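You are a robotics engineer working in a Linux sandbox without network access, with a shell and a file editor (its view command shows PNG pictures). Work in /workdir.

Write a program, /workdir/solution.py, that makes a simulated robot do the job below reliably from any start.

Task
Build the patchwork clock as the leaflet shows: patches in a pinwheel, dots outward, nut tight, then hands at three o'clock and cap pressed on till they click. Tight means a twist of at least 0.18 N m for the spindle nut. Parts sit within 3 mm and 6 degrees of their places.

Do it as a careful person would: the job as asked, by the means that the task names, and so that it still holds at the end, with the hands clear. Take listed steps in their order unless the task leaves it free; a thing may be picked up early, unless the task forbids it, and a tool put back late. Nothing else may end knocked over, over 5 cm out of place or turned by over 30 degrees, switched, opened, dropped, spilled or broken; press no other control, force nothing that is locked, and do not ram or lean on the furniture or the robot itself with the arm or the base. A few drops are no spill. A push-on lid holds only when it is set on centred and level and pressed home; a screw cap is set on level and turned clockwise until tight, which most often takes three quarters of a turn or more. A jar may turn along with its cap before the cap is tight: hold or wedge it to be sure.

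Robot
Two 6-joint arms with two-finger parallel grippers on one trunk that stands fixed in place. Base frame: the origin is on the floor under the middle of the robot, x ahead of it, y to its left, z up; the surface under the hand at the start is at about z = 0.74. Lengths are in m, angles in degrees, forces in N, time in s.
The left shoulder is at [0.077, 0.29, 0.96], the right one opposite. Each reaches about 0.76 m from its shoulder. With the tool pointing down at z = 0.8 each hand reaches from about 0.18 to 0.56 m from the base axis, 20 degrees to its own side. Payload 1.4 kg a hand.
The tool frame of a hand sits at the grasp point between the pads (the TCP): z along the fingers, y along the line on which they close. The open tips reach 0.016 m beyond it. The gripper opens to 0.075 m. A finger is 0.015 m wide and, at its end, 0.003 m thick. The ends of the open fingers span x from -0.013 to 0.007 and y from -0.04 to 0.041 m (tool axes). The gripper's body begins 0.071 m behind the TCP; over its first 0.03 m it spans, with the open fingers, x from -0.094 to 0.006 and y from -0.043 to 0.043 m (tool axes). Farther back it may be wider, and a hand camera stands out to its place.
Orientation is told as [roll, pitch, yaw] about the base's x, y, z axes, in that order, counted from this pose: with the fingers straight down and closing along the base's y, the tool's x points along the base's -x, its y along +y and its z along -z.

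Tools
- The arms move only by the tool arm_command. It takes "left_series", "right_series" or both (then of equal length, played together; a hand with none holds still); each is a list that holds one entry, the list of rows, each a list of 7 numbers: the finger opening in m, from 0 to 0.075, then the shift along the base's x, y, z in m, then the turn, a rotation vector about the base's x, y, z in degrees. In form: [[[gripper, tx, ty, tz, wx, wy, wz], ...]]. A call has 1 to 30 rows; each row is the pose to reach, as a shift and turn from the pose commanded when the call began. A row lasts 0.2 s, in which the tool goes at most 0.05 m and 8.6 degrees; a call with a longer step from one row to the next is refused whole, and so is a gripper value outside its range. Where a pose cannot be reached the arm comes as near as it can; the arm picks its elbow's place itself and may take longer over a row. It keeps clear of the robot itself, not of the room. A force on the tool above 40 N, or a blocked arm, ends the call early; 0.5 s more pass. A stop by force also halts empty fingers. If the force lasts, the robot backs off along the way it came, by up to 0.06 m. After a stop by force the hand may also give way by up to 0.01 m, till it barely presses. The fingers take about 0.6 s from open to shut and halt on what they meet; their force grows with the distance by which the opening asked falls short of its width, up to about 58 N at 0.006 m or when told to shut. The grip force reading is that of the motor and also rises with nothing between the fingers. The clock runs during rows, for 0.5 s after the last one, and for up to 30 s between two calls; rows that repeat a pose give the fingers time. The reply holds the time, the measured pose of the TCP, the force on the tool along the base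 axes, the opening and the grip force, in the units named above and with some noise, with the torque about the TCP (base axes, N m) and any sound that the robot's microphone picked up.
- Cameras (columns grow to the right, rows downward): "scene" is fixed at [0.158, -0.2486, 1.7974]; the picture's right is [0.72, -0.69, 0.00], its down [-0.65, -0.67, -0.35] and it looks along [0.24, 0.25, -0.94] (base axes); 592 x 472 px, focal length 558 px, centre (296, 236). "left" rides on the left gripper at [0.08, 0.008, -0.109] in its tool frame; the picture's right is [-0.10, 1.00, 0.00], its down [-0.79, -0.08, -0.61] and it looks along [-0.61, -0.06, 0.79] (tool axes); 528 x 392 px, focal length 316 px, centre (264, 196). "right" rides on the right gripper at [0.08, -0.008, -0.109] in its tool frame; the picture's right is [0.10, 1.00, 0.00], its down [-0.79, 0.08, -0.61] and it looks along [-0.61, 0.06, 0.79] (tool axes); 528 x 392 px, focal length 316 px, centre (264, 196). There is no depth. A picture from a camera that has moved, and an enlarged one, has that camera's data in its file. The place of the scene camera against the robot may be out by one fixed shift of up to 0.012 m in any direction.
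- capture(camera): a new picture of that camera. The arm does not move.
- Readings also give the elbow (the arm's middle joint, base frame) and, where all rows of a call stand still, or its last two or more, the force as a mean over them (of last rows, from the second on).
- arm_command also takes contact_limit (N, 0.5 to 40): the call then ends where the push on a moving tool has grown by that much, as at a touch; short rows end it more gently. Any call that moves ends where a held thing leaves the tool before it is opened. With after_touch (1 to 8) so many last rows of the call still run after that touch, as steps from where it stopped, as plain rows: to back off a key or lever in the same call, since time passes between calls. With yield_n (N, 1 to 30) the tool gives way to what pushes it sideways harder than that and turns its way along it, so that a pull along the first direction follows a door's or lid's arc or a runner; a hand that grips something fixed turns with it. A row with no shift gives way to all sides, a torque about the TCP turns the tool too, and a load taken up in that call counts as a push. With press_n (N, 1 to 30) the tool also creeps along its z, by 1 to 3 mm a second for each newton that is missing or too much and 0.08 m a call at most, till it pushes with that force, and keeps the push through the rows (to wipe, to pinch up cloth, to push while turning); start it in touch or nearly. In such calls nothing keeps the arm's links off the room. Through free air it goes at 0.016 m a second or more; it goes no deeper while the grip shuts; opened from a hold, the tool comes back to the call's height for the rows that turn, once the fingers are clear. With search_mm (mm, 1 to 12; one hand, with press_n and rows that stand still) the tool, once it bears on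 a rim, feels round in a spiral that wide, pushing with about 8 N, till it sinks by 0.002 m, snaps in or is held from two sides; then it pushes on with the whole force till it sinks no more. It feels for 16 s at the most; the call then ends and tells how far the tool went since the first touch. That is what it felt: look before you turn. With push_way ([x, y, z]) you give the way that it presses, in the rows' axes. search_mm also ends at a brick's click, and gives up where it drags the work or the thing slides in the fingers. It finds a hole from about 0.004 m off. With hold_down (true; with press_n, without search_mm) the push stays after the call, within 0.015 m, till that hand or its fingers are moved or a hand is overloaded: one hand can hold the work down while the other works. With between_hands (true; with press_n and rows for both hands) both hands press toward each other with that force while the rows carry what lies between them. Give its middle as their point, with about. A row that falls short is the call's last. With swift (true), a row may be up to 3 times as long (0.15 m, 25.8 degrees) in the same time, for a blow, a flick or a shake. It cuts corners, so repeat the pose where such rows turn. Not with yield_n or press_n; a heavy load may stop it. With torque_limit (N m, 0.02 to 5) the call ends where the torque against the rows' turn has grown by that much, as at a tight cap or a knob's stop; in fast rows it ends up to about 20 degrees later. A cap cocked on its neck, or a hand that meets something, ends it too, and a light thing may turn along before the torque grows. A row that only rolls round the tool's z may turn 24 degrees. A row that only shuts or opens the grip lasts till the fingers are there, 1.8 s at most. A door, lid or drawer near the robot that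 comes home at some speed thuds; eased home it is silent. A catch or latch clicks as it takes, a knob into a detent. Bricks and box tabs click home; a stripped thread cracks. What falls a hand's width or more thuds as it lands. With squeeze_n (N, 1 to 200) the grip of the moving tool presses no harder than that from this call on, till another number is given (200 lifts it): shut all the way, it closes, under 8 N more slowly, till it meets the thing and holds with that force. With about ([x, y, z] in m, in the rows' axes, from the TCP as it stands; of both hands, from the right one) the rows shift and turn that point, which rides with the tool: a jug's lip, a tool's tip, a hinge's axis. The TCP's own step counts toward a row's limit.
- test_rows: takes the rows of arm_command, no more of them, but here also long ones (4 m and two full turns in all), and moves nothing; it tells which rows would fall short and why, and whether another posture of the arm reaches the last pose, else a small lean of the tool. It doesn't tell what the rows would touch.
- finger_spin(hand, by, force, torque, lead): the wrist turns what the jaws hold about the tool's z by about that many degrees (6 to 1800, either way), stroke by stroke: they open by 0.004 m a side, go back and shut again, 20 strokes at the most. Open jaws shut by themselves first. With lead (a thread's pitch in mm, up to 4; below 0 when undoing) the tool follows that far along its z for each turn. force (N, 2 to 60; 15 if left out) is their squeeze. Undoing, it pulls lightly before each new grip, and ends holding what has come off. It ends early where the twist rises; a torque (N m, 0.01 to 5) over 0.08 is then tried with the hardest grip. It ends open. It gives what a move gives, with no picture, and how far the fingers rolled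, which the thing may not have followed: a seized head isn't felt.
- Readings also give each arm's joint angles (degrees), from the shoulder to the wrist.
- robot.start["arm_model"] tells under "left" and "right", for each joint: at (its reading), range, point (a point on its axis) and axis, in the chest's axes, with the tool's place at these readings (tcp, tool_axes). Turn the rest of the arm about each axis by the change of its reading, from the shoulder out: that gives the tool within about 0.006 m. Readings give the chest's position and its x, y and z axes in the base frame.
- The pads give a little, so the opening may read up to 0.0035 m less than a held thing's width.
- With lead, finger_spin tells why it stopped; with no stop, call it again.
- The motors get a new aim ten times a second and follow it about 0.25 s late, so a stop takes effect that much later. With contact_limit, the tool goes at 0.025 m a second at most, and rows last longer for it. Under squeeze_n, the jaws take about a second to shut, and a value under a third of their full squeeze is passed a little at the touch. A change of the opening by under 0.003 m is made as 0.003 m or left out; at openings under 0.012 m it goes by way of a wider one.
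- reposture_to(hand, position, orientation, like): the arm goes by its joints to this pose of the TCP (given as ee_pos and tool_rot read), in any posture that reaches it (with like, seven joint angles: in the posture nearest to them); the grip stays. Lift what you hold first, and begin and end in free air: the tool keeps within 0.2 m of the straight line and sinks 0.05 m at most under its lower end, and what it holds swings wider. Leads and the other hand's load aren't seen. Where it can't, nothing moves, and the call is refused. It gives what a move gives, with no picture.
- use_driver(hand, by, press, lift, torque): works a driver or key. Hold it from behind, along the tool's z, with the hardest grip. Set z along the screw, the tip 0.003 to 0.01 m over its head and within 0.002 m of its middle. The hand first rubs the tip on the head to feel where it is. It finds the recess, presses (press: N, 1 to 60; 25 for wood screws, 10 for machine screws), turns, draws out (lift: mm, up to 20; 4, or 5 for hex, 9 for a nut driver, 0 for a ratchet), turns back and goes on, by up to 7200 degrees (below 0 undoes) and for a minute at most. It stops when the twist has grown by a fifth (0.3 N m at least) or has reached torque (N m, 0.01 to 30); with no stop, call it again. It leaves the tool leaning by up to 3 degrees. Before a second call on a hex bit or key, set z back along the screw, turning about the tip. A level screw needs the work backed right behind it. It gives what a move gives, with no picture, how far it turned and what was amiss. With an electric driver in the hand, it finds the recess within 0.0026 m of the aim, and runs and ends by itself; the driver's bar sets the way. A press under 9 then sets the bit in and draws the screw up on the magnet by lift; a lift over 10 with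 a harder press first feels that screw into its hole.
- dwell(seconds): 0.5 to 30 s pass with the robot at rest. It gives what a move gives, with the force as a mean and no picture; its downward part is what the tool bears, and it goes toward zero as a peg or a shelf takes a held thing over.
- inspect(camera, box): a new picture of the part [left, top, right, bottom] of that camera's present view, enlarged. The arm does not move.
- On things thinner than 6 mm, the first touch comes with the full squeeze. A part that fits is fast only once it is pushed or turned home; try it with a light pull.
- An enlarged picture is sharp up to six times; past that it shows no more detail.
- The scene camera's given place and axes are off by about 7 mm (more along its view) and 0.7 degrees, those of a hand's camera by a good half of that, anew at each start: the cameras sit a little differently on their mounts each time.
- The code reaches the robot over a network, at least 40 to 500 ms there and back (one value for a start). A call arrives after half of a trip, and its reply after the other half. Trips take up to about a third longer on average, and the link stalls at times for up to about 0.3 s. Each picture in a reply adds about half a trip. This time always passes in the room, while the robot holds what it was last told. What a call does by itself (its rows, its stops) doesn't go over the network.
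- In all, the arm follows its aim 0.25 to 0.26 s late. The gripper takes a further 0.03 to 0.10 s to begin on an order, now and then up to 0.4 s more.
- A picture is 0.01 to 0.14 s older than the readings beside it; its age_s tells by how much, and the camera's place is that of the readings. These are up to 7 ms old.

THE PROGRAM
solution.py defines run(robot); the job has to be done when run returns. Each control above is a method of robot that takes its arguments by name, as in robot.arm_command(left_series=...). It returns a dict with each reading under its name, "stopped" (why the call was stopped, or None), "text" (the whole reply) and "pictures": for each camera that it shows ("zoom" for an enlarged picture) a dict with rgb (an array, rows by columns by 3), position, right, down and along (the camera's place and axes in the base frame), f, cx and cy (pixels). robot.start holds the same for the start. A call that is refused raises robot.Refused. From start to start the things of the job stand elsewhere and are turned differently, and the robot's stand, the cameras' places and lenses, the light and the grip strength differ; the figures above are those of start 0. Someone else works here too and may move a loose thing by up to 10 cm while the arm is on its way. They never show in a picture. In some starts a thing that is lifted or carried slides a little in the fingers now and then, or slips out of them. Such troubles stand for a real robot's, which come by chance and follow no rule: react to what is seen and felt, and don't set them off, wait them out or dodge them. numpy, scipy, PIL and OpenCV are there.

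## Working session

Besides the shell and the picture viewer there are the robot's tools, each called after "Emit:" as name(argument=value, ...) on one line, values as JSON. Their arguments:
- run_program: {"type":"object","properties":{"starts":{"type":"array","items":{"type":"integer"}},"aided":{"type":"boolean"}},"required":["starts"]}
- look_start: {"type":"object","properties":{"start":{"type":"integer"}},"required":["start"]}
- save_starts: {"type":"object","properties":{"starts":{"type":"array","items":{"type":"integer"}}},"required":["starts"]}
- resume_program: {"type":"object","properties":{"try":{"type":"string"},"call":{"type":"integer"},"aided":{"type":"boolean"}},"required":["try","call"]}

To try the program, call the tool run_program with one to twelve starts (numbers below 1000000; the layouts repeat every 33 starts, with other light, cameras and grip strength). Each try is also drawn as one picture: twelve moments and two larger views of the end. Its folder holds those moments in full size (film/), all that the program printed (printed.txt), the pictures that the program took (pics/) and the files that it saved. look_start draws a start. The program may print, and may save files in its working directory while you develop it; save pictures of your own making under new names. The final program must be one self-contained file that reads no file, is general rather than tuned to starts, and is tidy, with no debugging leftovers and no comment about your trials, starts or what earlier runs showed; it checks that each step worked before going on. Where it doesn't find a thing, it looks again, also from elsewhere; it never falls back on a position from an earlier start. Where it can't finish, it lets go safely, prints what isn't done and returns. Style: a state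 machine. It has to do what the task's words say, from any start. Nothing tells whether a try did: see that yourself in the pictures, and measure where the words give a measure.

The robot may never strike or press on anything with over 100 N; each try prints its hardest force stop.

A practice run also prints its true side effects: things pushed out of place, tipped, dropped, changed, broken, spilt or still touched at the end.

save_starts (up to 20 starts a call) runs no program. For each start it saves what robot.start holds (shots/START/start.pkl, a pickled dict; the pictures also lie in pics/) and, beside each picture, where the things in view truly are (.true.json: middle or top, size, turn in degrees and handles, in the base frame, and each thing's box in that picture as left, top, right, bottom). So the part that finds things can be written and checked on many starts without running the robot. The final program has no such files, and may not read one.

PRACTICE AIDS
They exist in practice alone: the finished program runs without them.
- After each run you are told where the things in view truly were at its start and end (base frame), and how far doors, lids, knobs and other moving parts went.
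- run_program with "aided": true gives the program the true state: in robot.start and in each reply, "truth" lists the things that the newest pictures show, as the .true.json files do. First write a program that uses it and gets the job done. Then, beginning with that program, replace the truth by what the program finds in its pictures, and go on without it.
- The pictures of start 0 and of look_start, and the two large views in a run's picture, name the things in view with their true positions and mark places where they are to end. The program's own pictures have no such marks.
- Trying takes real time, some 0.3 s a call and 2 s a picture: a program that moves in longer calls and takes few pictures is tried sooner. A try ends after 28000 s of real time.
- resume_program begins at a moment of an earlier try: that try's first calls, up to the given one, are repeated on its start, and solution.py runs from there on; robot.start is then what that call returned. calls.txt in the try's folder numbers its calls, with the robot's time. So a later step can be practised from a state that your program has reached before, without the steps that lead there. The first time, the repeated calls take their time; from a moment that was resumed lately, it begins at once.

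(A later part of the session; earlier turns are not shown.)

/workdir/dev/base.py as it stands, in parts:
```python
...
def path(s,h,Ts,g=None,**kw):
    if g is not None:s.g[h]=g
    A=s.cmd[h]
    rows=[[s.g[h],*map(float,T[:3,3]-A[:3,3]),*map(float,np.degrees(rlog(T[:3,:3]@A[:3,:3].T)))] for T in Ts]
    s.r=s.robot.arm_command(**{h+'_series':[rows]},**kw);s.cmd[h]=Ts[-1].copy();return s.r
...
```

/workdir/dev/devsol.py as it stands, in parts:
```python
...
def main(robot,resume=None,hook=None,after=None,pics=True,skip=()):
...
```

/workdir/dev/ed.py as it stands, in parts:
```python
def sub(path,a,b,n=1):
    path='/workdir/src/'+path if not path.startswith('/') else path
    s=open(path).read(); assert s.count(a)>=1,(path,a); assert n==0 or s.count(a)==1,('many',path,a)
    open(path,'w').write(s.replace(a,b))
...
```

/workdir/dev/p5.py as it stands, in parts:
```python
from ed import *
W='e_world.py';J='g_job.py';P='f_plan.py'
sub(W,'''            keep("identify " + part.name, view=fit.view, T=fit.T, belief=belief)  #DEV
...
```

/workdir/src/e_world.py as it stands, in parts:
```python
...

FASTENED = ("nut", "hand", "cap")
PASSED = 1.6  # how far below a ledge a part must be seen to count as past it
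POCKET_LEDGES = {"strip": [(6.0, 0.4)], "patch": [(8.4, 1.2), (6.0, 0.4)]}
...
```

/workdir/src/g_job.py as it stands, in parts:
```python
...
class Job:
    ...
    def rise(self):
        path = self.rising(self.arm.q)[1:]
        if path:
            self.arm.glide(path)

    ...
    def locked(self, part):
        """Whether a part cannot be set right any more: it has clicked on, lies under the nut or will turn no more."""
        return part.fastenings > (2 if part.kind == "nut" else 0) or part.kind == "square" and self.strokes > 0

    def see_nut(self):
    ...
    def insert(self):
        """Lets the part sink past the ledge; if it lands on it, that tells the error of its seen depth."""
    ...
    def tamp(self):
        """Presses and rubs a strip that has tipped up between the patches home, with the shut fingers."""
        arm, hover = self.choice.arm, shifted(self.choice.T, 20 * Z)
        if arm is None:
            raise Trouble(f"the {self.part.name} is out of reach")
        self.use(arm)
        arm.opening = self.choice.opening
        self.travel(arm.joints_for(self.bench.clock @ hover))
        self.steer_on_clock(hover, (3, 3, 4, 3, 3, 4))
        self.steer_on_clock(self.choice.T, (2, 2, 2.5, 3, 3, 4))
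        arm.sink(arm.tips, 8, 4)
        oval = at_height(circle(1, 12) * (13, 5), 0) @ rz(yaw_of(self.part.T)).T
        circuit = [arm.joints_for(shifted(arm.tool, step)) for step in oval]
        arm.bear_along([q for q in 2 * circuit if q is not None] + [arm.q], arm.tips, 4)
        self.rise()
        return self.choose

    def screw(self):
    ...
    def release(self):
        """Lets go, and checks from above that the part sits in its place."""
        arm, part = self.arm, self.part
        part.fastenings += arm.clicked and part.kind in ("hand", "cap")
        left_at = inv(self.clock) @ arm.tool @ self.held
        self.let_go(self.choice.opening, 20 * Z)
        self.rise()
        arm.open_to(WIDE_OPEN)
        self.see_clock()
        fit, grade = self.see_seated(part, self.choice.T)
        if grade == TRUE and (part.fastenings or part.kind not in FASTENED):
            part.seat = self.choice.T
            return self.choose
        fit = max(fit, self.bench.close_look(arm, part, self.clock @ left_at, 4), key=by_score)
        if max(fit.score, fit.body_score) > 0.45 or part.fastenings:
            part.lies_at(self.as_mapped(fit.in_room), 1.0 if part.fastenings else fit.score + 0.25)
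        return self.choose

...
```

Emit:
resume_program(try="034_start26", call=846, aided=true)

```text
start 26: the program ran to its end; ended at 977 s after 45 calls; force stops 0; side effects: none; picture: runs/038_start26/film.png
truly, at the start (base frame, m): clock board middle [0.462, -0.004, 0.782], turned -91.0 degrees; clock patch middle [0.37, 0.185, 0.758], turned -82.0 degrees; clock patch middle [0.384, 0.301, 0.758], turned -5.0 degrees; clock patch middle [0.574, 0.136, 0.756], turned -174.0 degrees; clock patch middle [0.522, 0.275, 0.758], turned -11.0 degrees; hour strip middle [0.55, -0.146, 0.753], turned -90.0 degrees; hour strip middle [0.576, -0.207, 0.753], turned 129.0 degrees; hour strip middle [0.437, -0.17, 0.753], turned 89.0 degrees; hour strip middle [0.555, -0.29, 0.753], turned -98.0 degrees; centre square middle [0.493, -0.127, 0.755], turned -21.0 degrees; spindle nut middle [0.497, -0.248, 0.75], turned 86.0 degrees; hour hand middle [0.384, -0.206, 0.758], turned -176.0 degrees; minute hand middle [0.296, -0.265, 0.744], turned 18.0 degrees; spindle cap middle [0.487, -0.285, 0.752], turned -123.0 degrees; clock parts board middle [0.48, -0.23, 0.746], turned -90.0 degrees; patch board middle [0.465, 0.215, 0.743], turned -90.0 degrees
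truly, at the end (base frame, m): clock board middle [0.462, -0.005, 0.782], turned -91.0 degrees; clock patch middle [0.491, 0.035, 0.776], turned -91.0 degrees; clock patch middle [0.49, -0.046, 0.776], turned 179.0 degrees; clock patch middle [0.408, -0.046, 0.776], turned 89.0 degrees; clock patch middle [0.409, 0.036, 0.776], turned -1.0 degrees; hour strip middle [0.49, -0.006, 0.771], turned -91.0 degrees; hour strip middle [0.409, -0.005, 0.771], turned 89.0 degrees; hour strip middle [0.449, -0.046, 0.771], turned 179.0 degrees; hour strip middle [0.45, 0.035, 0.771], turned -1.0 degrees; centre square middle [0.45, -0.005, 0.779], turned -1.0 degrees; spindle nut middle [0.497, -0.248, 0.75], turned 86.0 degrees; hour hand middle [0.384, -0.206, 0.758], turned -176.0 degrees; minute hand middle [0.296, -0.265, 0.744], turned 18.0 degrees; spindle cap middle [0.487, -0.285, 0.752], turned -123.0 degrees; clock parts board middle [0.48, -0.23, 0.746], turned -90.0 degrees; patch board middle [0.465, 0.215, 0.743], turned -90.0 degrees
```

```bash
cd /workdir; grep -n "PART nut\|STATE review" runs/029_start0/trace.txt | head; n=$(grep -m1 "PART nut" runs/029_start0/trace.txt | sed 's/^\[\([0-9]*\)\].*/\1/'); ls runs/029_start0/ck | awk -F_ -v n=$n '$1>n-40 && $1<=n'
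```

```text
720:[913] STATE review t 965.80 cpu 72.78
769:[1006] STATE review t 1074.60 cpu 81.93
783:[1032] PART nut 1
948:[1307] PART nut 2
1168:[1566] STATE review t 1877.80 cpu 149.90
0995_align.pkl
0995_lower.pkl
1000_release.pkl
1006_choose.pkl
1006_review.pkl
1032_approach.pkl
1032_choose.pkl
1032_plan.pkl
```

```bash
cd /workdir; dev/tr 029_start0 905 1032 "PART|RESULT|STATE" 150 | head -50; cat > solution.py <<'E'
import sys; sys.path.insert(0,'/workdir/dev')
from devsol import *
def hook(job,state):
    if job.troubles>=6 or job.part.kind=='hand': raise StopIteration
def run(robot):
    main(robot,resume='/workdir/runs/029_start0/ck/0913_review.pkl',hook=hook)
E
```

```text
[907] STATE release t 959.20
[913] RESULT blue patch True 0.93 0.88 [-0.18 0.31 0.7 0.01 0.08 -0.01]
[913] STATE choose t 965.80
[913] STATE review t 965.80
[917] RESULT centre square False 0.66 0.53 [-0.03 -0.33 -0.85 -0.21 -0.59 -5.97]
[918] RESULT strip 1 True 0.95 0.50 [0.02 -0.13 -0.67 -0.56 0.57 -0.43]
[919] RESULT strip 2 True 0.93 0.64 [-0.43 0.27 0.78 0.78 1.18 -0.75]
[920] RESULT strip 3 True 0.91 0.47 [0.89 -0.06 -1.45 0.17 2.66 -0.63]
[921] RESULT strip 4 False 0.70 0.56 [2.22 0.51 -0.71 3.17 -11.21 0.67]
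[922] RESULT red patch True 0.86 0.85 [-0.27 0.18 0.13 0.28 0.13 -0.29]
[923] RESULT teal patch True 0.77 0.74 [-0.26 -0.17 0.07 -0.11 0.2 -0.41]
[924] RESULT yellow patch True 0.72 0.88 [-0.24 -0.05 0.31 -0.32 0.13 0.09]
[925] RESULT blue patch True 0.71 0.59 [-0.18 0.08 0.57 -0.31 0.34 -0.01]
[929] RESULT centre square False 0.82 0.51 [-0.22 0.4 -0.74 0.72 -0.4 -6.06]
[930] RESULT strip 4 False 0.69 0.56 [-0.29 -1.94 5.21 0.55 -6.28 -0.12]
[934] RESULT centre square False 0.88 0.67 [-0.46 -0.17 0.02 -0.49 -0.34 -5.94]
[935] RESULT strip 4 False 0.89 0.62 [0.58 -0.38 -1.31 -1.4 -4.85 0.11]
[941] RESULT centre square False 0.79 0.43 [0.12 1.07 -0.87 1.23 0.54 -5.18]
[942] RESULT strip 4 True 0.87 0.46 [0.61 1.16 -0.98 -0.53 0.27 -0.37]
[946] RESULT centre square False 0.65 0.55 [-0.48 -0.43 0.48 1. -0.05 -6.07]
[950] RESULT centre square False 0.79 0.46 [-0.18 0.08 -0.06 0.25 -0.24 -5.76]
[950] STATE choose t 1007.00
[950] PART centre square 3
[950] STATE plan t 1007.00
[954] RESULT centre square False 0.81 0.44 [0.16 1.05 -1.16 1.12 0.61 -5.43]
[958] RESULT centre square False 0.66 0.56 [-0.49 0.06 0.37 0.99 -0.05 -6.1]
[962] RESULT centre square False 0.80 0.44 [-0.37 0.08 0.03 0.33 -0.03 -5.84]
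[968] RESULT centre square False 0.68 0.51 [-0.06 -0.41 -0.85 -0.43 -0.76 -5.98]
[972] RESULT centre square False 0.73 0.55 [-0.33 0.34 -0.43 0.67 -0.29 -6.06]
[976] RESULT centre square False 0.90 0.66 [-0.5 -0.14 0.06 -0.39 -0.21 -6.02]
[976] STATE approach t 1045.00
[980] STATE pick t 1051.30
[995] STATE align t 1062.70
[995] STATE lower t 1062.70
[1000] STATE release t 1067.70
[1006] RESULT centre square True 0.73 0.65 [-0.82 -0.25 0.57 -0.66 -0.1 -0.91]
[1006] STATE choose t 1074.60
[1006] STATE review t 1074.60
[1010] RESULT centre square True 0.63 0.53 [-0.32 -0.36 -0.55 -0.3 -0.33 -0.9]
[1011] RESULT strip 1 True 0.93 0.51 [0.1 -0.35 -0.83 -0.25 0.48 -0.5]
[1012] RESULT strip 2 True 0.90 0.64 [-0.42 0.24 0.69 1.02 1.13 -0.83]
[1013] RESULT strip 3 True 0.86 0.38 [2.04 -0.48 -3.68 0.95 -0.49 0.37]
[1014] RESULT strip 4 False 0.69 0.67 [2.81 0.29 -0.71 1.51 -15.51 0.14]
[1015] RESULT red patch True 0.86 0.85 [-0.04 0.22 0.08 0.46 0.08 0.07]
[1016] RESULT teal patch True 0.78 0.74 [-0.29 -0.13 0.13 -0.08 0.16 -0.41]
[1017] RESULT yellow patch True 0.71 0.88 [-0.24 -0.04 0.26 -0.32 0.13 0.1]
[1018] RESULT blue patch True 0.72 0.60 [-0.23 0.34 1.1 0.24 -0.16 0.12]
[1022] RESULT strip 4 False 0.63 0.56 [-0.72 -2.78 6.97 -1.27 -6.41 -0.36]
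[1026] RESULT strip 4 False 0.89 0.61 [0.61 -0.5 -1.64 -1.91 -5.69 0.13]
[1032] RESULT strip 4 True 0.90 0.25 [0.83 1.46 -1.3 -0.42 0.63 -0.09]
```

Emit:
resume_program(try="029_start0", call=913, aided=true)

```text
start 0: the program ran to its end; ended at 1557 s after 378 calls; force stops 0; side effects: none; picture: runs/039_start0/film.png
truly, at the start (base frame, m): clock board middle [0.452, 0.096, 0.782], turned -92.0 degrees; clock patch middle [0.357, 0.254, 0.756], turned 99.0 degrees; clock patch middle [0.391, 0.432, 0.755], turned 138.0 degrees; clock patch middle [0.544, 0.248, 0.758], turned 166.0 degrees; clock patch middle [0.52, 0.409, 0.758], turned -87.0 degrees; hour strip middle [0.575, -0.072, 0.753], turned -134.0 degrees; hour strip middle [0.478, -0.238, 0.753], turned -103.0 degrees; hour strip middle [0.55, -0.158, 0.753], turned -90.0 degrees; hour strip middle [0.576, -0.215, 0.753], turned 174.0 degrees; centre square middle [0.49, -0.089, 0.755], turned -135.0 degrees; spindle nut middle [0.46, -0.13, 0.75], turned 180.0 degrees; hour hand middle [0.381, -0.059, 0.757], turned 158.0 degrees; minute hand middle [0.347, -0.19, 0.752], turned 90.0 degrees; spindle cap middle [0.496, -0.173, 0.752], turned 54.0 degrees; patch board middle [0.464, 0.317, 0.743], turned -90.0 degrees; clock parts board middle [0.48, -0.13, 0.746], turned -90.0 degrees
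truly, at the end (base frame, m): clock board middle [0.451, 0.095, 0.782], turned -92.0 degrees; clock patch middle [0.481, 0.135, 0.776], turned -92.0 degrees; clock patch middle [0.478, 0.054, 0.776], turned 178.0 degrees; clock patch middle [0.397, 0.057, 0.776], turned 88.0 degrees; clock patch middle [0.4, 0.138, 0.776], turned -2.0 degrees; hour strip middle [0.437, 0.056, 0.771], turned 177.0 degrees; hour strip middle [0.398, 0.098, 0.771], turned 87.0 degrees; hour strip middle [0.44, 0.137, 0.771], turned -2.0 degrees; hour strip middle [0.479, 0.095, 0.771], turned -92.0 degrees; centre square middle [0.439, 0.096, 0.779], turned 179.0 degrees; spindle nut middle [0.439, 0.096, 0.792], turned -163.0 degrees; hour hand middle [0.381, -0.059, 0.757], turned 158.0 degrees; minute hand middle [0.347, -0.19, 0.752], turned 90.0 degrees; spindle cap middle [0.496, -0.173, 0.752], turned 54.0 degrees; clock parts board middle [0.48, -0.13, 0.746], turned -90.0 degrees; patch board middle [0.464, 0.317, 0.743], turned -90.0 degrees
```

```bash
cd /workdir/dev && python3 - <<'E'
from ed import *
sub('g_job.py','''        """Whether a part cannot be set right any more: it has clicked on, lies under the nut or will turn no more."""
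        return part.fastenings > (2 if part.kind == "nut" else 0) or part.kind == "square" and self.strokes > 0
''','''        """Whether a part cannot be set right any more: it has clicked on, lies under the nut or gives no more."""
        return part.fastenings > (0 if part.kind in SNAPPING else 2) or part.kind == "square" and self.strokes > 0
''')
sub('g_job.py','part.kind in ("hand", "cap")','part.kind in SNAPPING')
sub('e_world.py','FASTENED = ("nut", "hand", "cap")\n','SNAPPING = ("hand", "cap")\nFASTENED = ("nut", *SNAPPING)\n')
sub('g_job.py','''arm.tips, 4)
        self.rise()
''','''arm.tips, 4)
        self.part.fastenings += 1
        self.rise()
''')
E
cd ..; dev/tr 039_start0 900 1300 "gap [0-9.-]*$|tighten|PART|TROUBLE|TRUE|stroke stop" 170; cat src/c_vision.py
```

```text
[950] TRUE square -5.00 clock -92.00 nut before choose
[950] PART centre square 3
[996] TRUE square 2.00 clock -92.00 centre square before release
[1014] PART nut 1
[1076] finger gap 10.65
[1078] stroke stopped 1 [46.42 61.16 50.51 48.94 -7.5 -13.5] [0.11 0.08 -0.05]
[1078] STATE tighten t 1150.70
[1079] tighten -15.60 0.13 lag [0.36 5.32 1.93 4.08 -0.6 -1.14] [-3.4 -5. 10.6] w 23.10 gap 9.04
[1080] tighten -17.20 0.13 lag [0.03 2.29 3.24 1.76 -1.01 -1.5] [4.3 5.5 10.1] w 23.10 gap 9.83
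[1081] tighten -19.58 0.11 lag [0.46 5.19 2.27 3.66 -0.75 -1.09] [-6.2 -7.2 11.6] w 23.10 gap 9.43
[1082] tighten -21.39 0.16 lag [0.49 2.3 3.25 1.63 -0.78 -1.25] [6.5 6.4 10.5] w 23.10 gap 9.97
[1083] tighten -23.19 0.08 lag [0.48 5.83 0.93 4.66 -0.72 -1.43] [-4.3 -4.8 11.9] w 23.10 gap 9.33
[1084] tighten -25.60 0.11 lag [0.41 5.56 1.58 3.9 -0.46 -1.01] [-5.2 -7.4 11.1] w 23.10 gap 9.70
[1085] tighten -27.00 0.12 lag [0.46 5.86 0.92 1.52 -0.78 -1.61] [-4.8 -4.9 11.6] w 23.10 gap 9.69
[1086] tighten -29.31 0.12 lag [0.4 5.83 1.05 4.1 -0.47 -1.31] [-5.5 -6.6 11.1] w 23.10 gap 9.82
[1087] tighten -31.51 0.13 lag [0.15 5.84 1.1 3.89 -0.46 -1.13] [-6. -6.4 10.6] w 23.10 gap 10.11
[1088] tighten -33.49 0.12 lag [0.38 6. 0.8 4. -0.41 -1.17] [-5.7 -7.7 11.4] w 23.10 gap 10.22
[1088] finger gap 10.22
[1102] finger gap 11.70
[1116] finger gap 11.50
[1134] finger gap 9.97
[1148] finger gap 10.54
[1162] finger gap 7.99
[1188] finger gap 8.01
[1208] finger gap 7.23
[1222] finger gap 6.75
[1236] finger gap 5.78
[1256] finger gap 5.46
[1270] finger gap 3.75
[1272] stroke stopped 13 [-28.25 42.62 84.27 52.46 14.12 89.8] [0.01 0.05 0.01]
[1272] STATE tighten t 1537.00
[1273] tighten 87.80 0.12 lag [-0.08 1.33 2.07 -1.53 -0.7 -1.26] [4.4 -3.5 8.8] w 24.40 gap 2.59
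[1274] tighten 85.91 0.14 lag [-0.16 1.23 0.24 -1.8 1.25 -1.42] [-2.1 1.2 3.5] w 24.10 gap 2.79
[1275] tighten 83.31 0.06 lag [0.36 1.25 2.23 -1.56 -1.04 -0.87] [4.3 -3.2 7.1] w 23.80 gap 2.57
[1276] tighten 80.90 0.01 lag [-0.18 1.17 0.36 -1.69 0.82 -0.52] [-0.4 1. 1.7] w 23.80 gap 2.82
[1277] tighten 78.70 0.00 lag [0.35 1.36 1.96 -1.09 -1.12 -0.36] [1.9 -1.1 8.7] w 23.10 gap 2.23
[1278] tighten 77.71 0.12 lag [-0.2 1.72 0.13 2.11 -1.11 -1.42] [-0.8 1.2 3.7] w 23.10 gap 2.51
[1279] tighten 76.10 0.29 lag [0.24 1.19 0.31 -1.71 -1.05 -1.86] [0. -0.6 1.8] w 23.10 gap 2.70
[1280] tighten 74.51 0.31 lag [-0.25 1.32 2.01 -1.37 -1.08 -2.31] [4.7 -3.7 9.5] w 22.80 gap 2.11
[1281] tighten 72.81 0.40 lag [0.25 1.25 0.18 -1.63 -1.05 -2.64] [1.5 -1.5 4.4] w 22.80 gap 2.58
[1282] tighten 71.01 0.46 lag [-0.28 1.15 0.38 -1.81 -1.01 -2.88] [2.5 -1.9 3.4] w 22.80 gap 2.62
[1283] tighten 69.39 0.47 lag [0.16 1.41 1.89 -1.3 -0.92 -3.3] [5. -3.6 7.9] w 23.10 gap 2.10
[1284] tighten 68.00 0.56 lag [-0.34 4.58 0.04 -1.52 1.19 -3.94] [-5.8 1.8 10.4] w 23.10 gap 1.27
[1284] TRUE square 1.00 clock -92.00 nut before release
[1290] PART hour hand 1
from b_shapes import *  #DEV


# ---------------------------------------------------------------- seeing

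# Range of hue, weights of log red, green and blue that give the strength, and its least value.
COLOURS = {
    "red": ((-25, 10), (1, -1, 0), 0.45),
    "glossy red": ((-25, 30), (1, -1, 0), 0.3),
    "brown": ((8, 31), (2, -2, 0), 0.5),
    "brass": ((22, 60), (0.4, 0.4, -0.8), 0.5),
    "yellow": ((38, 64), (0, 1, -1), 0.5),
    "green": ((95, 157), (-1, 1, 0), 0.25),
    "teal": ((158, 200), (-1, 1, 0), 0.35),
    "blue": ((205, 245), (-1, 0, 1), 0.45),
}
BLACKEST_OTHER = 0.62
MOST_TINT = 1.0


def sample(image, pixels):
    pixels = pixels.astype(np.float32)
    return cv2.remap(image, pixels[..., 0], pixels[..., 1], cv2.INTER_LINEAR, borderMode=cv2.BORDER_REPLICATE)


class View:
    """A picture, the camera's pose in the room, and the bodies that hide things from it."""

    def __init__(self, picture, camera, gripper):
        self.rgb = np.ascontiguousarray(picture["rgb"], np.uint8)
        self.image = cv2.GaussianBlur(self.rgb.astype(np.float32), (0, 0), 0.8)
        self.f, self.centre = picture["f"], np.array([picture["cx"], picture["cy"]]) - 0.5
        self.size = np.array(self.rgb.shape[1::-1])
        self.camera, self.gripper, self.blockers = camera, gripper, gripper
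        self._strengths = {}

    def behind(self, hulls):
        """The same view, allowing for more bodies of the room that hide things."""
        view, into_camera = copy.copy(self), inv(self.camera)
        view.blockers = self.gripper + [hull.moved(into_camera) for hull in hulls]
        return view

    def project(self, points):
        return self.f * points[..., :2] / np.maximum(points[..., 2:], 1.0) + self.centre

    def rays(self, pixels):
        flat = (np.asarray(pixels, float) - self.centre) / self.f
        return unit(np.concatenate([flat, np.ones_like(flat[..., :1])], -1))

    def on_level(self, pixels, z):
        """Where the pixels' rays meet the level z of the room."""
        rays, eye = self.rays(pixels) @ self.camera[:3, :3].T, self.camera[:3, 3]
        return eye + rays * (z - eye[2]) / np.minimum(rays[..., 2:], -1e-3)

    def contains(self, pixels, margin=4):
        return ((pixels > margin) & (pixels < self.size - 1 - margin)).all(-1)

    def strength(self, colour):
        """How strongly each pixel shows a colour, and the least that a thing of that colour shows."""
        if colour not in self._strengths:
            if colour in COLOURS:
                (low, high), weights, least = COLOURS[colour]
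                hue = cv2.cvtColor(self.image, cv2.COLOR_RGB2HSV)[..., 0]
                gate = np.clip(((high - low) / 2 + 3 - np.abs(wrap(hue - (low + high) / 2))) / 3, 0, 1)
                value = gate * cv2.transform(cv2.log(self.image + 10), np.array([weights], np.float32))
            elif colour == "black":
                red, green, blue = cv2.split(cv2.log((self.image + 10) / 265))
                lightest = np.maximum(red, green)
                tint = np.maximum(lightest, blue) - np.minimum(np.minimum(red, green), blue)
                value, least = -lightest * np.clip((MOST_TINT - tint) / 0.4, 0.2, 1), BLACKEST_OTHER
            else:
                value, least = cv2.log((self.image[..., 0] + 10) / 265), -1.6
            self._strengths[colour] = value, least
        return self._strengths[colour]

    def paint(self, canvas, corners, value, origin=(0, 0), scale=1.0):
        pixels = np.clip((self.project(corners) - origin) * scale, -2e4, 2e4)
        cv2.fillConvexPoly(canvas, cv2.convexHull(np.rint(pixels * 8).astype(np.int32)), value, shift=3)

    def hidden(self):
        if "hidden" not in self._strengths:
            mask = np.zeros(self.rgb.shape[:2], np.uint8)
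            for hull in self.gripper:
                self.paint(mask, hull.corners, 1)
            self._strengths["hidden"] = cv2.dilate(mask, np.ones((int(self.f / 70) | 1,) * 2, np.uint8)) > 0
        return self._strengths["hidden"]

    def shows(self, points):
        """Whether each point of the room is in the picture and not behind the gripper."""
        pixels = self.project(apply(inv(self.camera), points))
        column, row = np.clip(pixels, 0, self.size - 1).astype(int).T
        return self.contains(pixels) & ~self.hidden()[row, column]

    def colour_at(self, colour, points):
        strength, least = self.strength(colour)
        return sample(strength, self.project(apply(inv(self.camera), points))[None])[0] > least

    def draw(self, shape, T, origin, scale, size):
        """A small picture of the labels that the shape would show."""
        canvas, eye = np.zeros((size, size), np.uint8), inv(T)[:3, 3]
        order = range(len(shape.pieces))
        for i in order if eye[2] > 0 else reversed(order):
            self.paint(canvas, apply(T, shape.pieces[i].corners), shape.labels[i], origin, scale)
        for corners, normal, label in shape.marks:
            if label == LIGHT and (eye - corners[0]) @ normal > 0:
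                self.paint(canvas, apply(T, corners), label, origin, scale)
        return canvas


class Edges:
    """The edges of a shape at a pose, each matched to the likeliest edge of the picture near it."""

    def __init__(self, view, shape, T, reach):
        points, tangent, out, kind, weight, glossy = shape.visible_edges(T)
        pixels = view.project(points)
        rays, distance = unit(points), norm(points, axis=1)
        keep = view.contains(pixels) & (first_hit(view.blockers, rays, 0.5) > distance)
        if shape.colour == "black":
            on_black = np.isfinite(first_hit([hull for hull in view.blockers if hull.black], rays, 0.5))
            kind = np.where(on_black, CREASE, kind)
        self.share_seen = weight[keep].sum() / max(weight.sum(), 1e-9)
        self.points, self.pixels, self.kind, self.weight = points[keep], pixels[keep], kind[keep], weight[keep]
        along = unit(view.project(self.points + 0.1 * tangent[keep]) - self.pixels)
        self.normal = along[:, ::-1] * (1, -1)
        outward = view.project(self.points + 0.1 * out[keep]) - self.pixels
        self.normal *= np.where((self.normal * outward).sum(1) < 0, -1, 1)[:, None]
        self.offset, self.quality, self.coloured = np.zeros((3, len(self.points)))
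        if len(self.points):
            self._match(view, shape.edge_colour, along, glossy[keep], reach)

    def _match(self, view, colour, along, glossy, reach):
        window = int(np.clip(reach / 2.5, 3, 8))
        steps = np.arange(-reach - window, reach + window + 1)
        line = self.pixels[:, None] + steps[:, None] * self.normal[:, None]
        profile = sum(sample(view.image, line + k * along[:, None]) for k in (-1.2, 0, 1.2)) / 3
        slope = norm(np.gradient(profile, axis=1), axis=2)
        middle = np.arange(window, len(steps) - window)

        def sides(values):
            total = np.cumsum(np.pad(values, ((0, 0), (1, 0))), axis=1)
            return ((total[:, middle] - total[:, middle - window]) / window,
                    (total[:, middle + window + 1] - total[:, middle + 1]) / window)

        strength, least = view.strength(colour)
        inner, outer = sides(sample(strength, line))
        light_in, light_out = sides(np.log(profile.min(2) + 10))
        peak, kind = slope[:, middle], self.kind[:, None]
        own = np.clip((inner - least) / 0.15 + 1, 0, 1)
        own_beyond, step = outer > least - 0.1, 4 * peak / (norm(profile[:, middle], axis=2) + 15)
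        contrast = np.select([kind == OUTLINE, kind == LIGHT_INSIDE, kind == DARK_INSIDE],
                             [own * (inner - outer), light_in - light_out, light_out - light_in],
                             own * own_beyond * step)
        sheen = glossy[:, None] * (1 - own) * np.clip((np.exp(light_in) - 90) / 30, 0, 1)
        contrast = np.maximum(contrast, sheen * (own_beyond | (kind == OUTLINE)) * np.minimum(step, 0.1))
        quality = np.tanh(contrast / 0.25) * np.clip((peak - 1.0) / 3, 0, 1)
        quality *= (peak >= slope[:, middle - 1]) & (peak > slope[:, middle + 1])
        best = (quality * np.sqrt(peak) * np.exp(-(steps[middle] / reach) ** 2)).argmax(1)
        rows, at = np.arange(len(best)), middle[best]
        before, here, after = (slope[rows, at + k] for k in (-1, 0, 1))
        self.offset = steps[at] + np.clip((after - before) / np.maximum(4 * here - 2 * (before + after), 1e-6), -1, 1)
        self.quality, self.coloured = quality[rows, best], own[rows, best]

    def jacobian(self, view, origin):
        """Pixels of offset for each millimetre and degree of a step of the pose."""
        depth = self.points[:, 2:]
        shift = np.c_[self.normal, -(self.normal * self.points[:, :2] / depth).sum(1)] * view.f / depth
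        return np.c_[shift, np.cross(self.points - origin, shift) * DEG]

    def score(self, tolerance, among=True):
        weight = among * self.weight * np.where(self.kind == CREASE, 0.4, 1)
        found = weight * np.minimum(self.quality / 0.25, 1) * np.exp(-(self.offset / tolerance) ** 2 / 2)
        pale = found @ ((self.kind <= CREASE) & (self.coloured < 0.3))
        sure = found.sum() - pale
        return (sure + min(0.8 * pale, 2 * sure)) / (weight.sum() + 2)


class Fit:
    """The pose of a shape in a camera's frame, refined on the edges of the picture."""

    def __init__(self, view, shape, T, slack, spread=(30, 30)):
        """Searches up to slack millimetres from T; spread is how far it is likely to be shifted and turned."""
        self.view, self.shape, self.start = view, shape, T
        scale = view.f / max(T[2, 3], 30)
        stiffness = np.diag(np.repeat(spread, 3) ** -2.0)
        if shape.bladed and shape.edge_on(T):
            stiffness[3:, 3:] += 10 * np.outer(T[:3, 2], T[:3, 2])
        reach, self.noise = min(slack * scale, 45), 0.35 + shape.roughness * scale
        last = max(3, int(3 * self.noise))
        reaches = []
        while reach > last:
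            reaches.append(int(reach))
            reach *= 0.7
        for reach in reaches + [last] * 3:
            edges = Edges(view, shape, T, reach)
            J, pull, step = edges.jacobian(view, T[:3, 3]), step_between(T, self.start), np.zeros(6)
            for width in np.geomspace(reach * 0.6, max(reach / 6, self.noise), 4):
                weight = edges.weight * edges.quality / (1 + ((edges.offset - J @ step) / width / 1.5) ** 2) ** 2
                weighted = J.T * weight / (2 * width) ** 2
                self.information = weighted @ J
                step = np.linalg.solve(self.information + stiffness, weighted @ edges.offset + stiffness @ pull)
            T = stepped(T, step / max(1, norm(step[3:]) / 10))
        self.T, self.edges = T, Edges(view, shape, T, last)
        self.score, self.share_seen = self.edges.score(1.5 * self.noise), self.edges.share_seen
        if shape.bladed and shape.edge_on(T):
            # Only the two ends of its hub tell a hand that is seen edge-on from any dark line.
            ends = np.abs(self.edges.normal @ unit(T[:2, 2])) < 0.3
            self.score *= min(self.edges.score(2.5 * self.noise, ends) + 0.15, 1)

    @property
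    def in_room(self):
        return self.view.camera @ self.T

    @cached_property
    def on_body(self):
        return self.shape.pieces[-1].moved(self.T).distance(self.edges.points) < 1

    @property
    def body_score(self):
        """The score without the blade of a hand, which any dark line can feign."""
        return self.edges.score(1.5 * self.noise, self.on_body)

    @property
    def shows_blade(self):
        return (~self.on_body).sum() > 12 and self.edges.score(1.5 * self.noise, ~self.on_body) > 0.45

    @property
    def standout(self):
        """By how much the body shows its colour more strongly than most of what lies round it."""
        corners = self.view.project(apply(self.T, self.shape.pieces[-1].corners))
        spokes = cv2.convexHull(corners.astype(np.float32))[:, 0] - corners.mean(0)
        strength, _ = self.view.strength(self.shape.colour)
        rings = sample(strength, corners.mean(0) + np.multiply.outer((0.3, 0.55, 0.8, 1.25, 1.45), spokes))
        return np.percentile(np.median(rings[:3]) - rings[3:].min(0), 30)


def spots(view, colour, level, smallest, largest):
    """The places, at a level of the room, of the sharply bounded spots of a colour and a size in mm2."""
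    strength, least = view.strength(colour)
    sharpness = cv2.morphologyEx(strength, cv2.MORPH_GRADIENT, np.ones((3, 3), np.uint8)) * ~view.hidden()
    found = []
    for threshold in least + np.arange(0, 1.5 if colour == "black" else 0.75, 0.12):
        mask = ((strength > threshold) & ~view.hidden()).astype(np.uint8)
        for contour in cv2.findContours(mask, cv2.RETR_LIST, cv2.CHAIN_APPROX_NONE)[0]:
            area, rim = -cv2.contourArea(contour, True), contour[:, 0]
            if area > 12:
                place = view.on_level(rim.mean(0), level)
                if smallest < area * (apply(inv(view.camera), place)[2] / view.f) ** 2 < largest:
                    found.append((np.percentile(sharpness[rim[:, 1], rim[:, 0]], [20, 50]).mean(), place))
    kept = []
    for clearness, place in sorted(found, key=lambda entry: -entry[0]):
        if clearness > 0.12 and all(norm(place - other) > 18 for other in kept):
            kept.append(place)
    return kept


def edge_field(strength, seen, faint):
    """A field whose sum over a region tells how well sharp edges enclose it."""
    slope_y, slope_x = np.gradient(cv2.GaussianBlur(strength, (0, 0), 1))
    steepness = np.hypot(slope_x, slope_y)
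    gain = seen * steepness / (steepness ** 2 + faint ** 2)
    return -np.gradient(slope_x * gain, axis=1) - np.gradient(slope_y * gain, axis=0)


def guesses(view, shape, place, rotations):
    """For each rotation, the pose near a place of the room whose outline fits best; the likeliest first."""
    size, centre = 48, shape.middle
    place = apply(inv(view.camera), place)
    scale = size * place[2] / (view.f * 1.15 * shape.span)
    origin = view.project(place) - size / 2 / scale
    crop = np.c_[np.eye(2) * 3 * scale, 1 + 3 * (size / 2 - origin * scale)]
    strength, least = view.strength(shape.colour)
    strength = cv2.warpAffine(strength, crop, (6 * size, 6 * size), borderMode=cv2.BORDER_REPLICATE)
    seen = cv2.warpAffine((~view.hidden()).astype(np.uint8), crop, (6 * size, 6 * size))
    field = edge_field(strength, seen * (cv2.dilate(strength, np.ones((7, 7))) > least), 0.04)
    field = cv2.GaussianBlur(cv2.resize(field, (2 * size, 2 * size), interpolation=cv2.INTER_AREA), (0, 0), 0.6)
    found = []
    for R in rotations:
        R = view.camera[:3, :3].T @ R
        T = pose(R, place - R @ centre)
        drawn = (view.draw(shape, T, origin - 1 / (3 * scale), 3 * scale, 3 * size) == BODY).astype(np.float32)
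        drawn = cv2.resize(drawn, (size, size), interpolation=cv2.INTER_AREA)
        _, match, _, at = cv2.minMaxLoc(cv2.matchTemplate(field, drawn, cv2.TM_CCORR))
        shift = np.r_[(np.array(at) - size / 2) / scale * place[2] / view.f, 0]
        found.append((match / (np.hypot(*np.gradient(drawn)).sum() + 1) ** 0.6, shifted(T, shift)))
    return [T for _, T in sorted(found, key=lambda entry: -entry[0])]


def followed(view, shape, T, slack, spread=(6, 3)):
    """A fit near a pose in the room; the search is widened up to the slack if a narrow one fails."""
    T = inv(view.camera) @ T
    fit = Fit(view, shape, T, min(slack, 5), spread)
    if slack > 5:
        for shift in at_height(circle(0.7 * slack, 8), 0):
            if fit.score < 0.55:
                fit = max(fit, Fit(view, shape, shifted(T, shift), 5, spread), key=by_score)
    return fit


def better(fit, other):
    """The other fit if it is clearly better, and not just for taking more of its edges to be hidden."""
    return other if other.score * min(other.share_seen / max(fit.share_seen, 0.01), 1) > fit.score + 0.03 else fit


def polished(fit):
    """The best of a fit and of new fits begun near it."""
    upward, tilts = fit.T[:3, 2], [(3, np.r_[0, 0, 0, 7 * axis]) for axis in (X, -X, Y, -Y)]
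    shifts = [(4, np.r_[shift * upward, 0, 0, 0]) for shift in (6, -6)]
    for slack, step in [(6, np.zeros(6)), *shifts, *tilts, (1.5, np.zeros(6))]:
        if fit.score < 0.85:
            fit = better(fit, Fit(fit.view, fit.shape, stepped(fit.T, step), slack))
    if fit.shape.outline_symmetry < 360:
        poses = [fit.T @ pose(rz(yaw)) for yaw in range(0, 360, fit.shape.outline_symmetry)]
        agreement = np.array([print_agreement(fit.view, fit.shape, T) for T in poses])
        if agreement.max() > max(agreement[0], 0) + 0.25:
            note("  print turned", agreement)  #DEV
            return Fit(fit.view, fit.shape, poses[agreement.argmax()], 3)
    return fit


def right_way_up(fit):
    """The better of a hand's fit and that of the hand on its other face, which looks much the same."""
    return better(fit, Fit(fit.view, fit.shape, fit.T @ pose(rx(180), 2 * Z), 4))


def print_agreement(view, shape, T):
    """The correlation of the picture's lightness with a shape's light print at a pose."""
    points = apply(T, shape.face)
    pixels = view.project(points)
    seen = view.contains(pixels) & (first_hit(view.blockers, unit(points), 1) > norm(points, axis=1))
    if seen.sum() < 20 or unit(points.mean(0)) @ T[:3, 2] > -0.15:
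        return 0.0
    colours = sample(view.image, pixels[None])[0][seen]
    covariance = np.cov(2 * colours.min(1) - colours.max(1), shape.printed[seen])
    return covariance[0, 1] / math.sqrt((covariance[0, 0] + 50) * (covariance[1, 1] + 0.005))


def fused(T, fits):
    """The pose near T of a carrier, from fits of things that ride on it, each with its play in the carrier's axes."""
    information, pull, axes = np.diag([0.01] * 3 + [0.2] * 3), np.zeros(6), np.kron(np.eye(2), T[:3, :3])
    for fit, play in fits:
        lever = np.eye(6)
        lever[:3, 3:] = np.cross(np.eye(3), fit.start[:3, 3] - T[:3, 3]).T * DEG
        depth = np.r_[unit(fit.T[:3, 3]), 0, 0, 0] * norm(play[:3])
        doubt = axes * play ** 2 @ axes.T + np.outer(depth, depth)
        weight = lever.T @ np.linalg.solve(np.eye(6) + fit.information @ doubt, fit.information)
        information, pull = information + weight @ lever, pull + weight @ step_between(fit.start, fit.T)
    return stepped(T, np.linalg.solve(information, pull))


def by_score(fit):
    return fit.score


def dark_dots(view):
    """The pixels of small dark dots on a light ground."""
    grey = view.image[..., 0]
    ground = cv2.morphologyEx(grey, cv2.MORPH_CLOSE, np.ones((15, 15), np.uint8))
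    mask = ((grey < 0.72 * ground) & (ground > 110) & ~view.hidden()).astype(np.uint8)
    _, _, boxes, middles = cv2.connectedComponentsWithStats(mask)
    width, height, area = boxes[:, 2:].T
    return middles[(area > 2) & (area > 0.45 * width * height) & (np.maximum(width, height) < 16)]


def clock_guesses(view):
    """Poses of the clock, but for a number of quarter turns, that suit the dots in a view."""
    pixels = dark_dots(view)
    places = view.on_level(pixels, CLOCK_FLOOR + RIM_DOTS[0, 2])
    pixels, seen = pixels[on_bench(places)], places[on_bench(places), :2] @ (1, 1j)
    model, found = RIM_DOTS[:, :2] @ (1, 1j), {}
    for (a, b), (i, j) in itertools.product(itertools.permutations(seen, 2), [(0, 1), (1, 2), (0, 2), (1, 3)]):
        factor = (b - a) / (model[j] - model[i])
        if 0.85 < abs(factor) < 1.15:
            gaps = np.abs((a + (model - model[i]) * factor)[:, None] - seen)
            near = gaps.min(1) < 9
            if near.sum() >= 4:
                found[frozenset(gaps.argmin(1)[near])] = RIM_DOTS[near], pixels[gaps.argmin(1)[near]]
    for points, matched in sorted(found.values(), key=lambda entry: -len(entry[0]))[:4]:
        flat = (matched - view.centre) / view.f
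        _, vectors, shifts, _ = cv2.solvePnPGeneric(points, flat, np.eye(3), None, flags=cv2.SOLVEPNP_IPPE)
        for vector, shift in zip(vectors, shifts):
            T = view.camera @ pose(turn(vector.ravel() / DEG), shift.ravel())
            if tilt_of(T) < 14 and abs(T[2, 3] - CLOCK_FLOOR) < 50:
                yield T


def on_bench(points):
    """Whether points lie over the part of the table that is in front of the leaflet."""
    return (points[..., 0] > 160) & (points[..., 0] < 720) & (np.abs(points[..., 1]) < 580)
```

```bash
cd /workdir && df -h . | tail -1 && ls runs | tail -20 && wc -l src/*.py && cat dev/build.py && cat dev/stub_full.py && cat dev/devsol.py
```

```text
/dev/vda        252G   27G   55G  33% /
032_start89
033_start69
034_start19
034_start20
034_start21
034_start22
034_start23
034_start25
034_start26
034_start27
034_start28
034_start29
034_start30
034_start31
036_start19
036_start20
036_start28
037_start26
038_start26
039_start0
   159 src/a_geometry.py
   245 src/b_shapes.py
   388 src/c_vision.py
   310 src/d_arm.py
   358 src/e_world.py
   309 src/f_plan.py
   707 src/g_job.py
    81 src/trace_dev.py
  2557 total
import re,sys
out=[]
for n in 'a_geometry b_shapes c_vision d_arm e_world f_plan g_job'.split():
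    out.append('\n'.join(l for l in open(f'/workdir/src/{n}.py').read().split('\n') if not l.rstrip().endswith('#DEV')).strip('\n'))
s='\n\n\n'.join(out)+'\n'
open(sys.argv[1] if len(sys.argv)>1 else '/workdir/solution.py','w').write(s)
compile(s,'s','exec')
for i,l in enumerate(s.split('\n')):
    if len(l)>120: print('long',i+1,l)
print(len(s.split('\n')),'lines')
import sys; sys.path.insert(0,'/workdir/dev')
from devsol import *
import time
T0=time.time()
def hook(job,state):
    if job.troubles>=10 or time.time()-T0>7000: raise StopIteration
def run(robot):
    main(robot,hook=hook)
import os
os.environ['OPENBLAS_NUM_THREADS']='1'
import sys,traceback
sys.path.insert(0,'/workdir/src')
from g_job import *
def main(robot,resume=None,hook=None,after=None,pics=True,skip=()):
    TR["skip"]=skip
    robot=Counted(robot);TR['pics']=pics;TR['hook']=hook
    try:
        if resume: job,state=restore(resume,robot)
        else: job=Job(robot);state=job.begin
        if after: after(job,state)
        else: job.run(state)
    except StopIteration: pass
    except Exception:
        note(traceback.format_exc());print(traceback.format_exc()[-600:])
    note('END',TR['t'])
    try: verdict(robot.capture(camera='scene').get('truth'))
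    except Exception: note(traceback.format_exc())
def verdict(truth):
    if not truth: return
    c=[t for t in truth if t['name']=='clock board'][0];R=rz(c['yaw']+90);o=np.array(c['centre'])*1000-R@(12,0,0);o[2]=0
    out=[];bad=[];k=0;n=0
    for t in truth:
        p=R.T@(np.array(t['centre'])*1000-o);y=t['yaw']-c['yaw'];nm=t['name']
        if nm=='clock patch': w=rz(-90*k)@(40.5,40.5,776);y=wrap(y+90*k);k+=1
        elif nm=='hour strip': a=90*round(math.atan2(p[1],p[0])/DEG/90);w=rz(a)@(40.5,0,771);y=wrap(y-a)
        elif nm=='centre square': w=(0,0,779);y=wrap(y,90)
        elif nm=='spindle nut': w=(0,0,792.5);y=0
        elif nm=='hour hand': w=(0,-18.5,803.5);y=wrap(y)
        elif nm=='minute hand': w=(30,0,813.5);y=wrap(y)
        elif nm=='spindle cap': w=(0,0,825);y=0
        else: continue
        n+=1;d=norm(p-w);tl=min(t['tilt'],180-t['tilt']);s=f"{nm.split()[-1]} {d:.1f}/{y:.0f}/{tl}";out.append(s)
        if d>2.8 or abs(y)>5.5 or tl>5.5: bad.append(s)
    note('VERDICT','OK' if n==13 and not bad else f'BAD seen {n} {bad}');note('  truth',' '.join(out))
def is_start(robot,*ns):
    def key(s): return np.r_[s['left_ee_pos'],s['right_ee_pos'],s['pictures']['scene']['position']]
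    return any(np.abs(key(robot.start)-key(pickle.load(open(f'/workdir/shots/{n}/start.pkl','rb')))).max()<6e-4 for n in ns)
```

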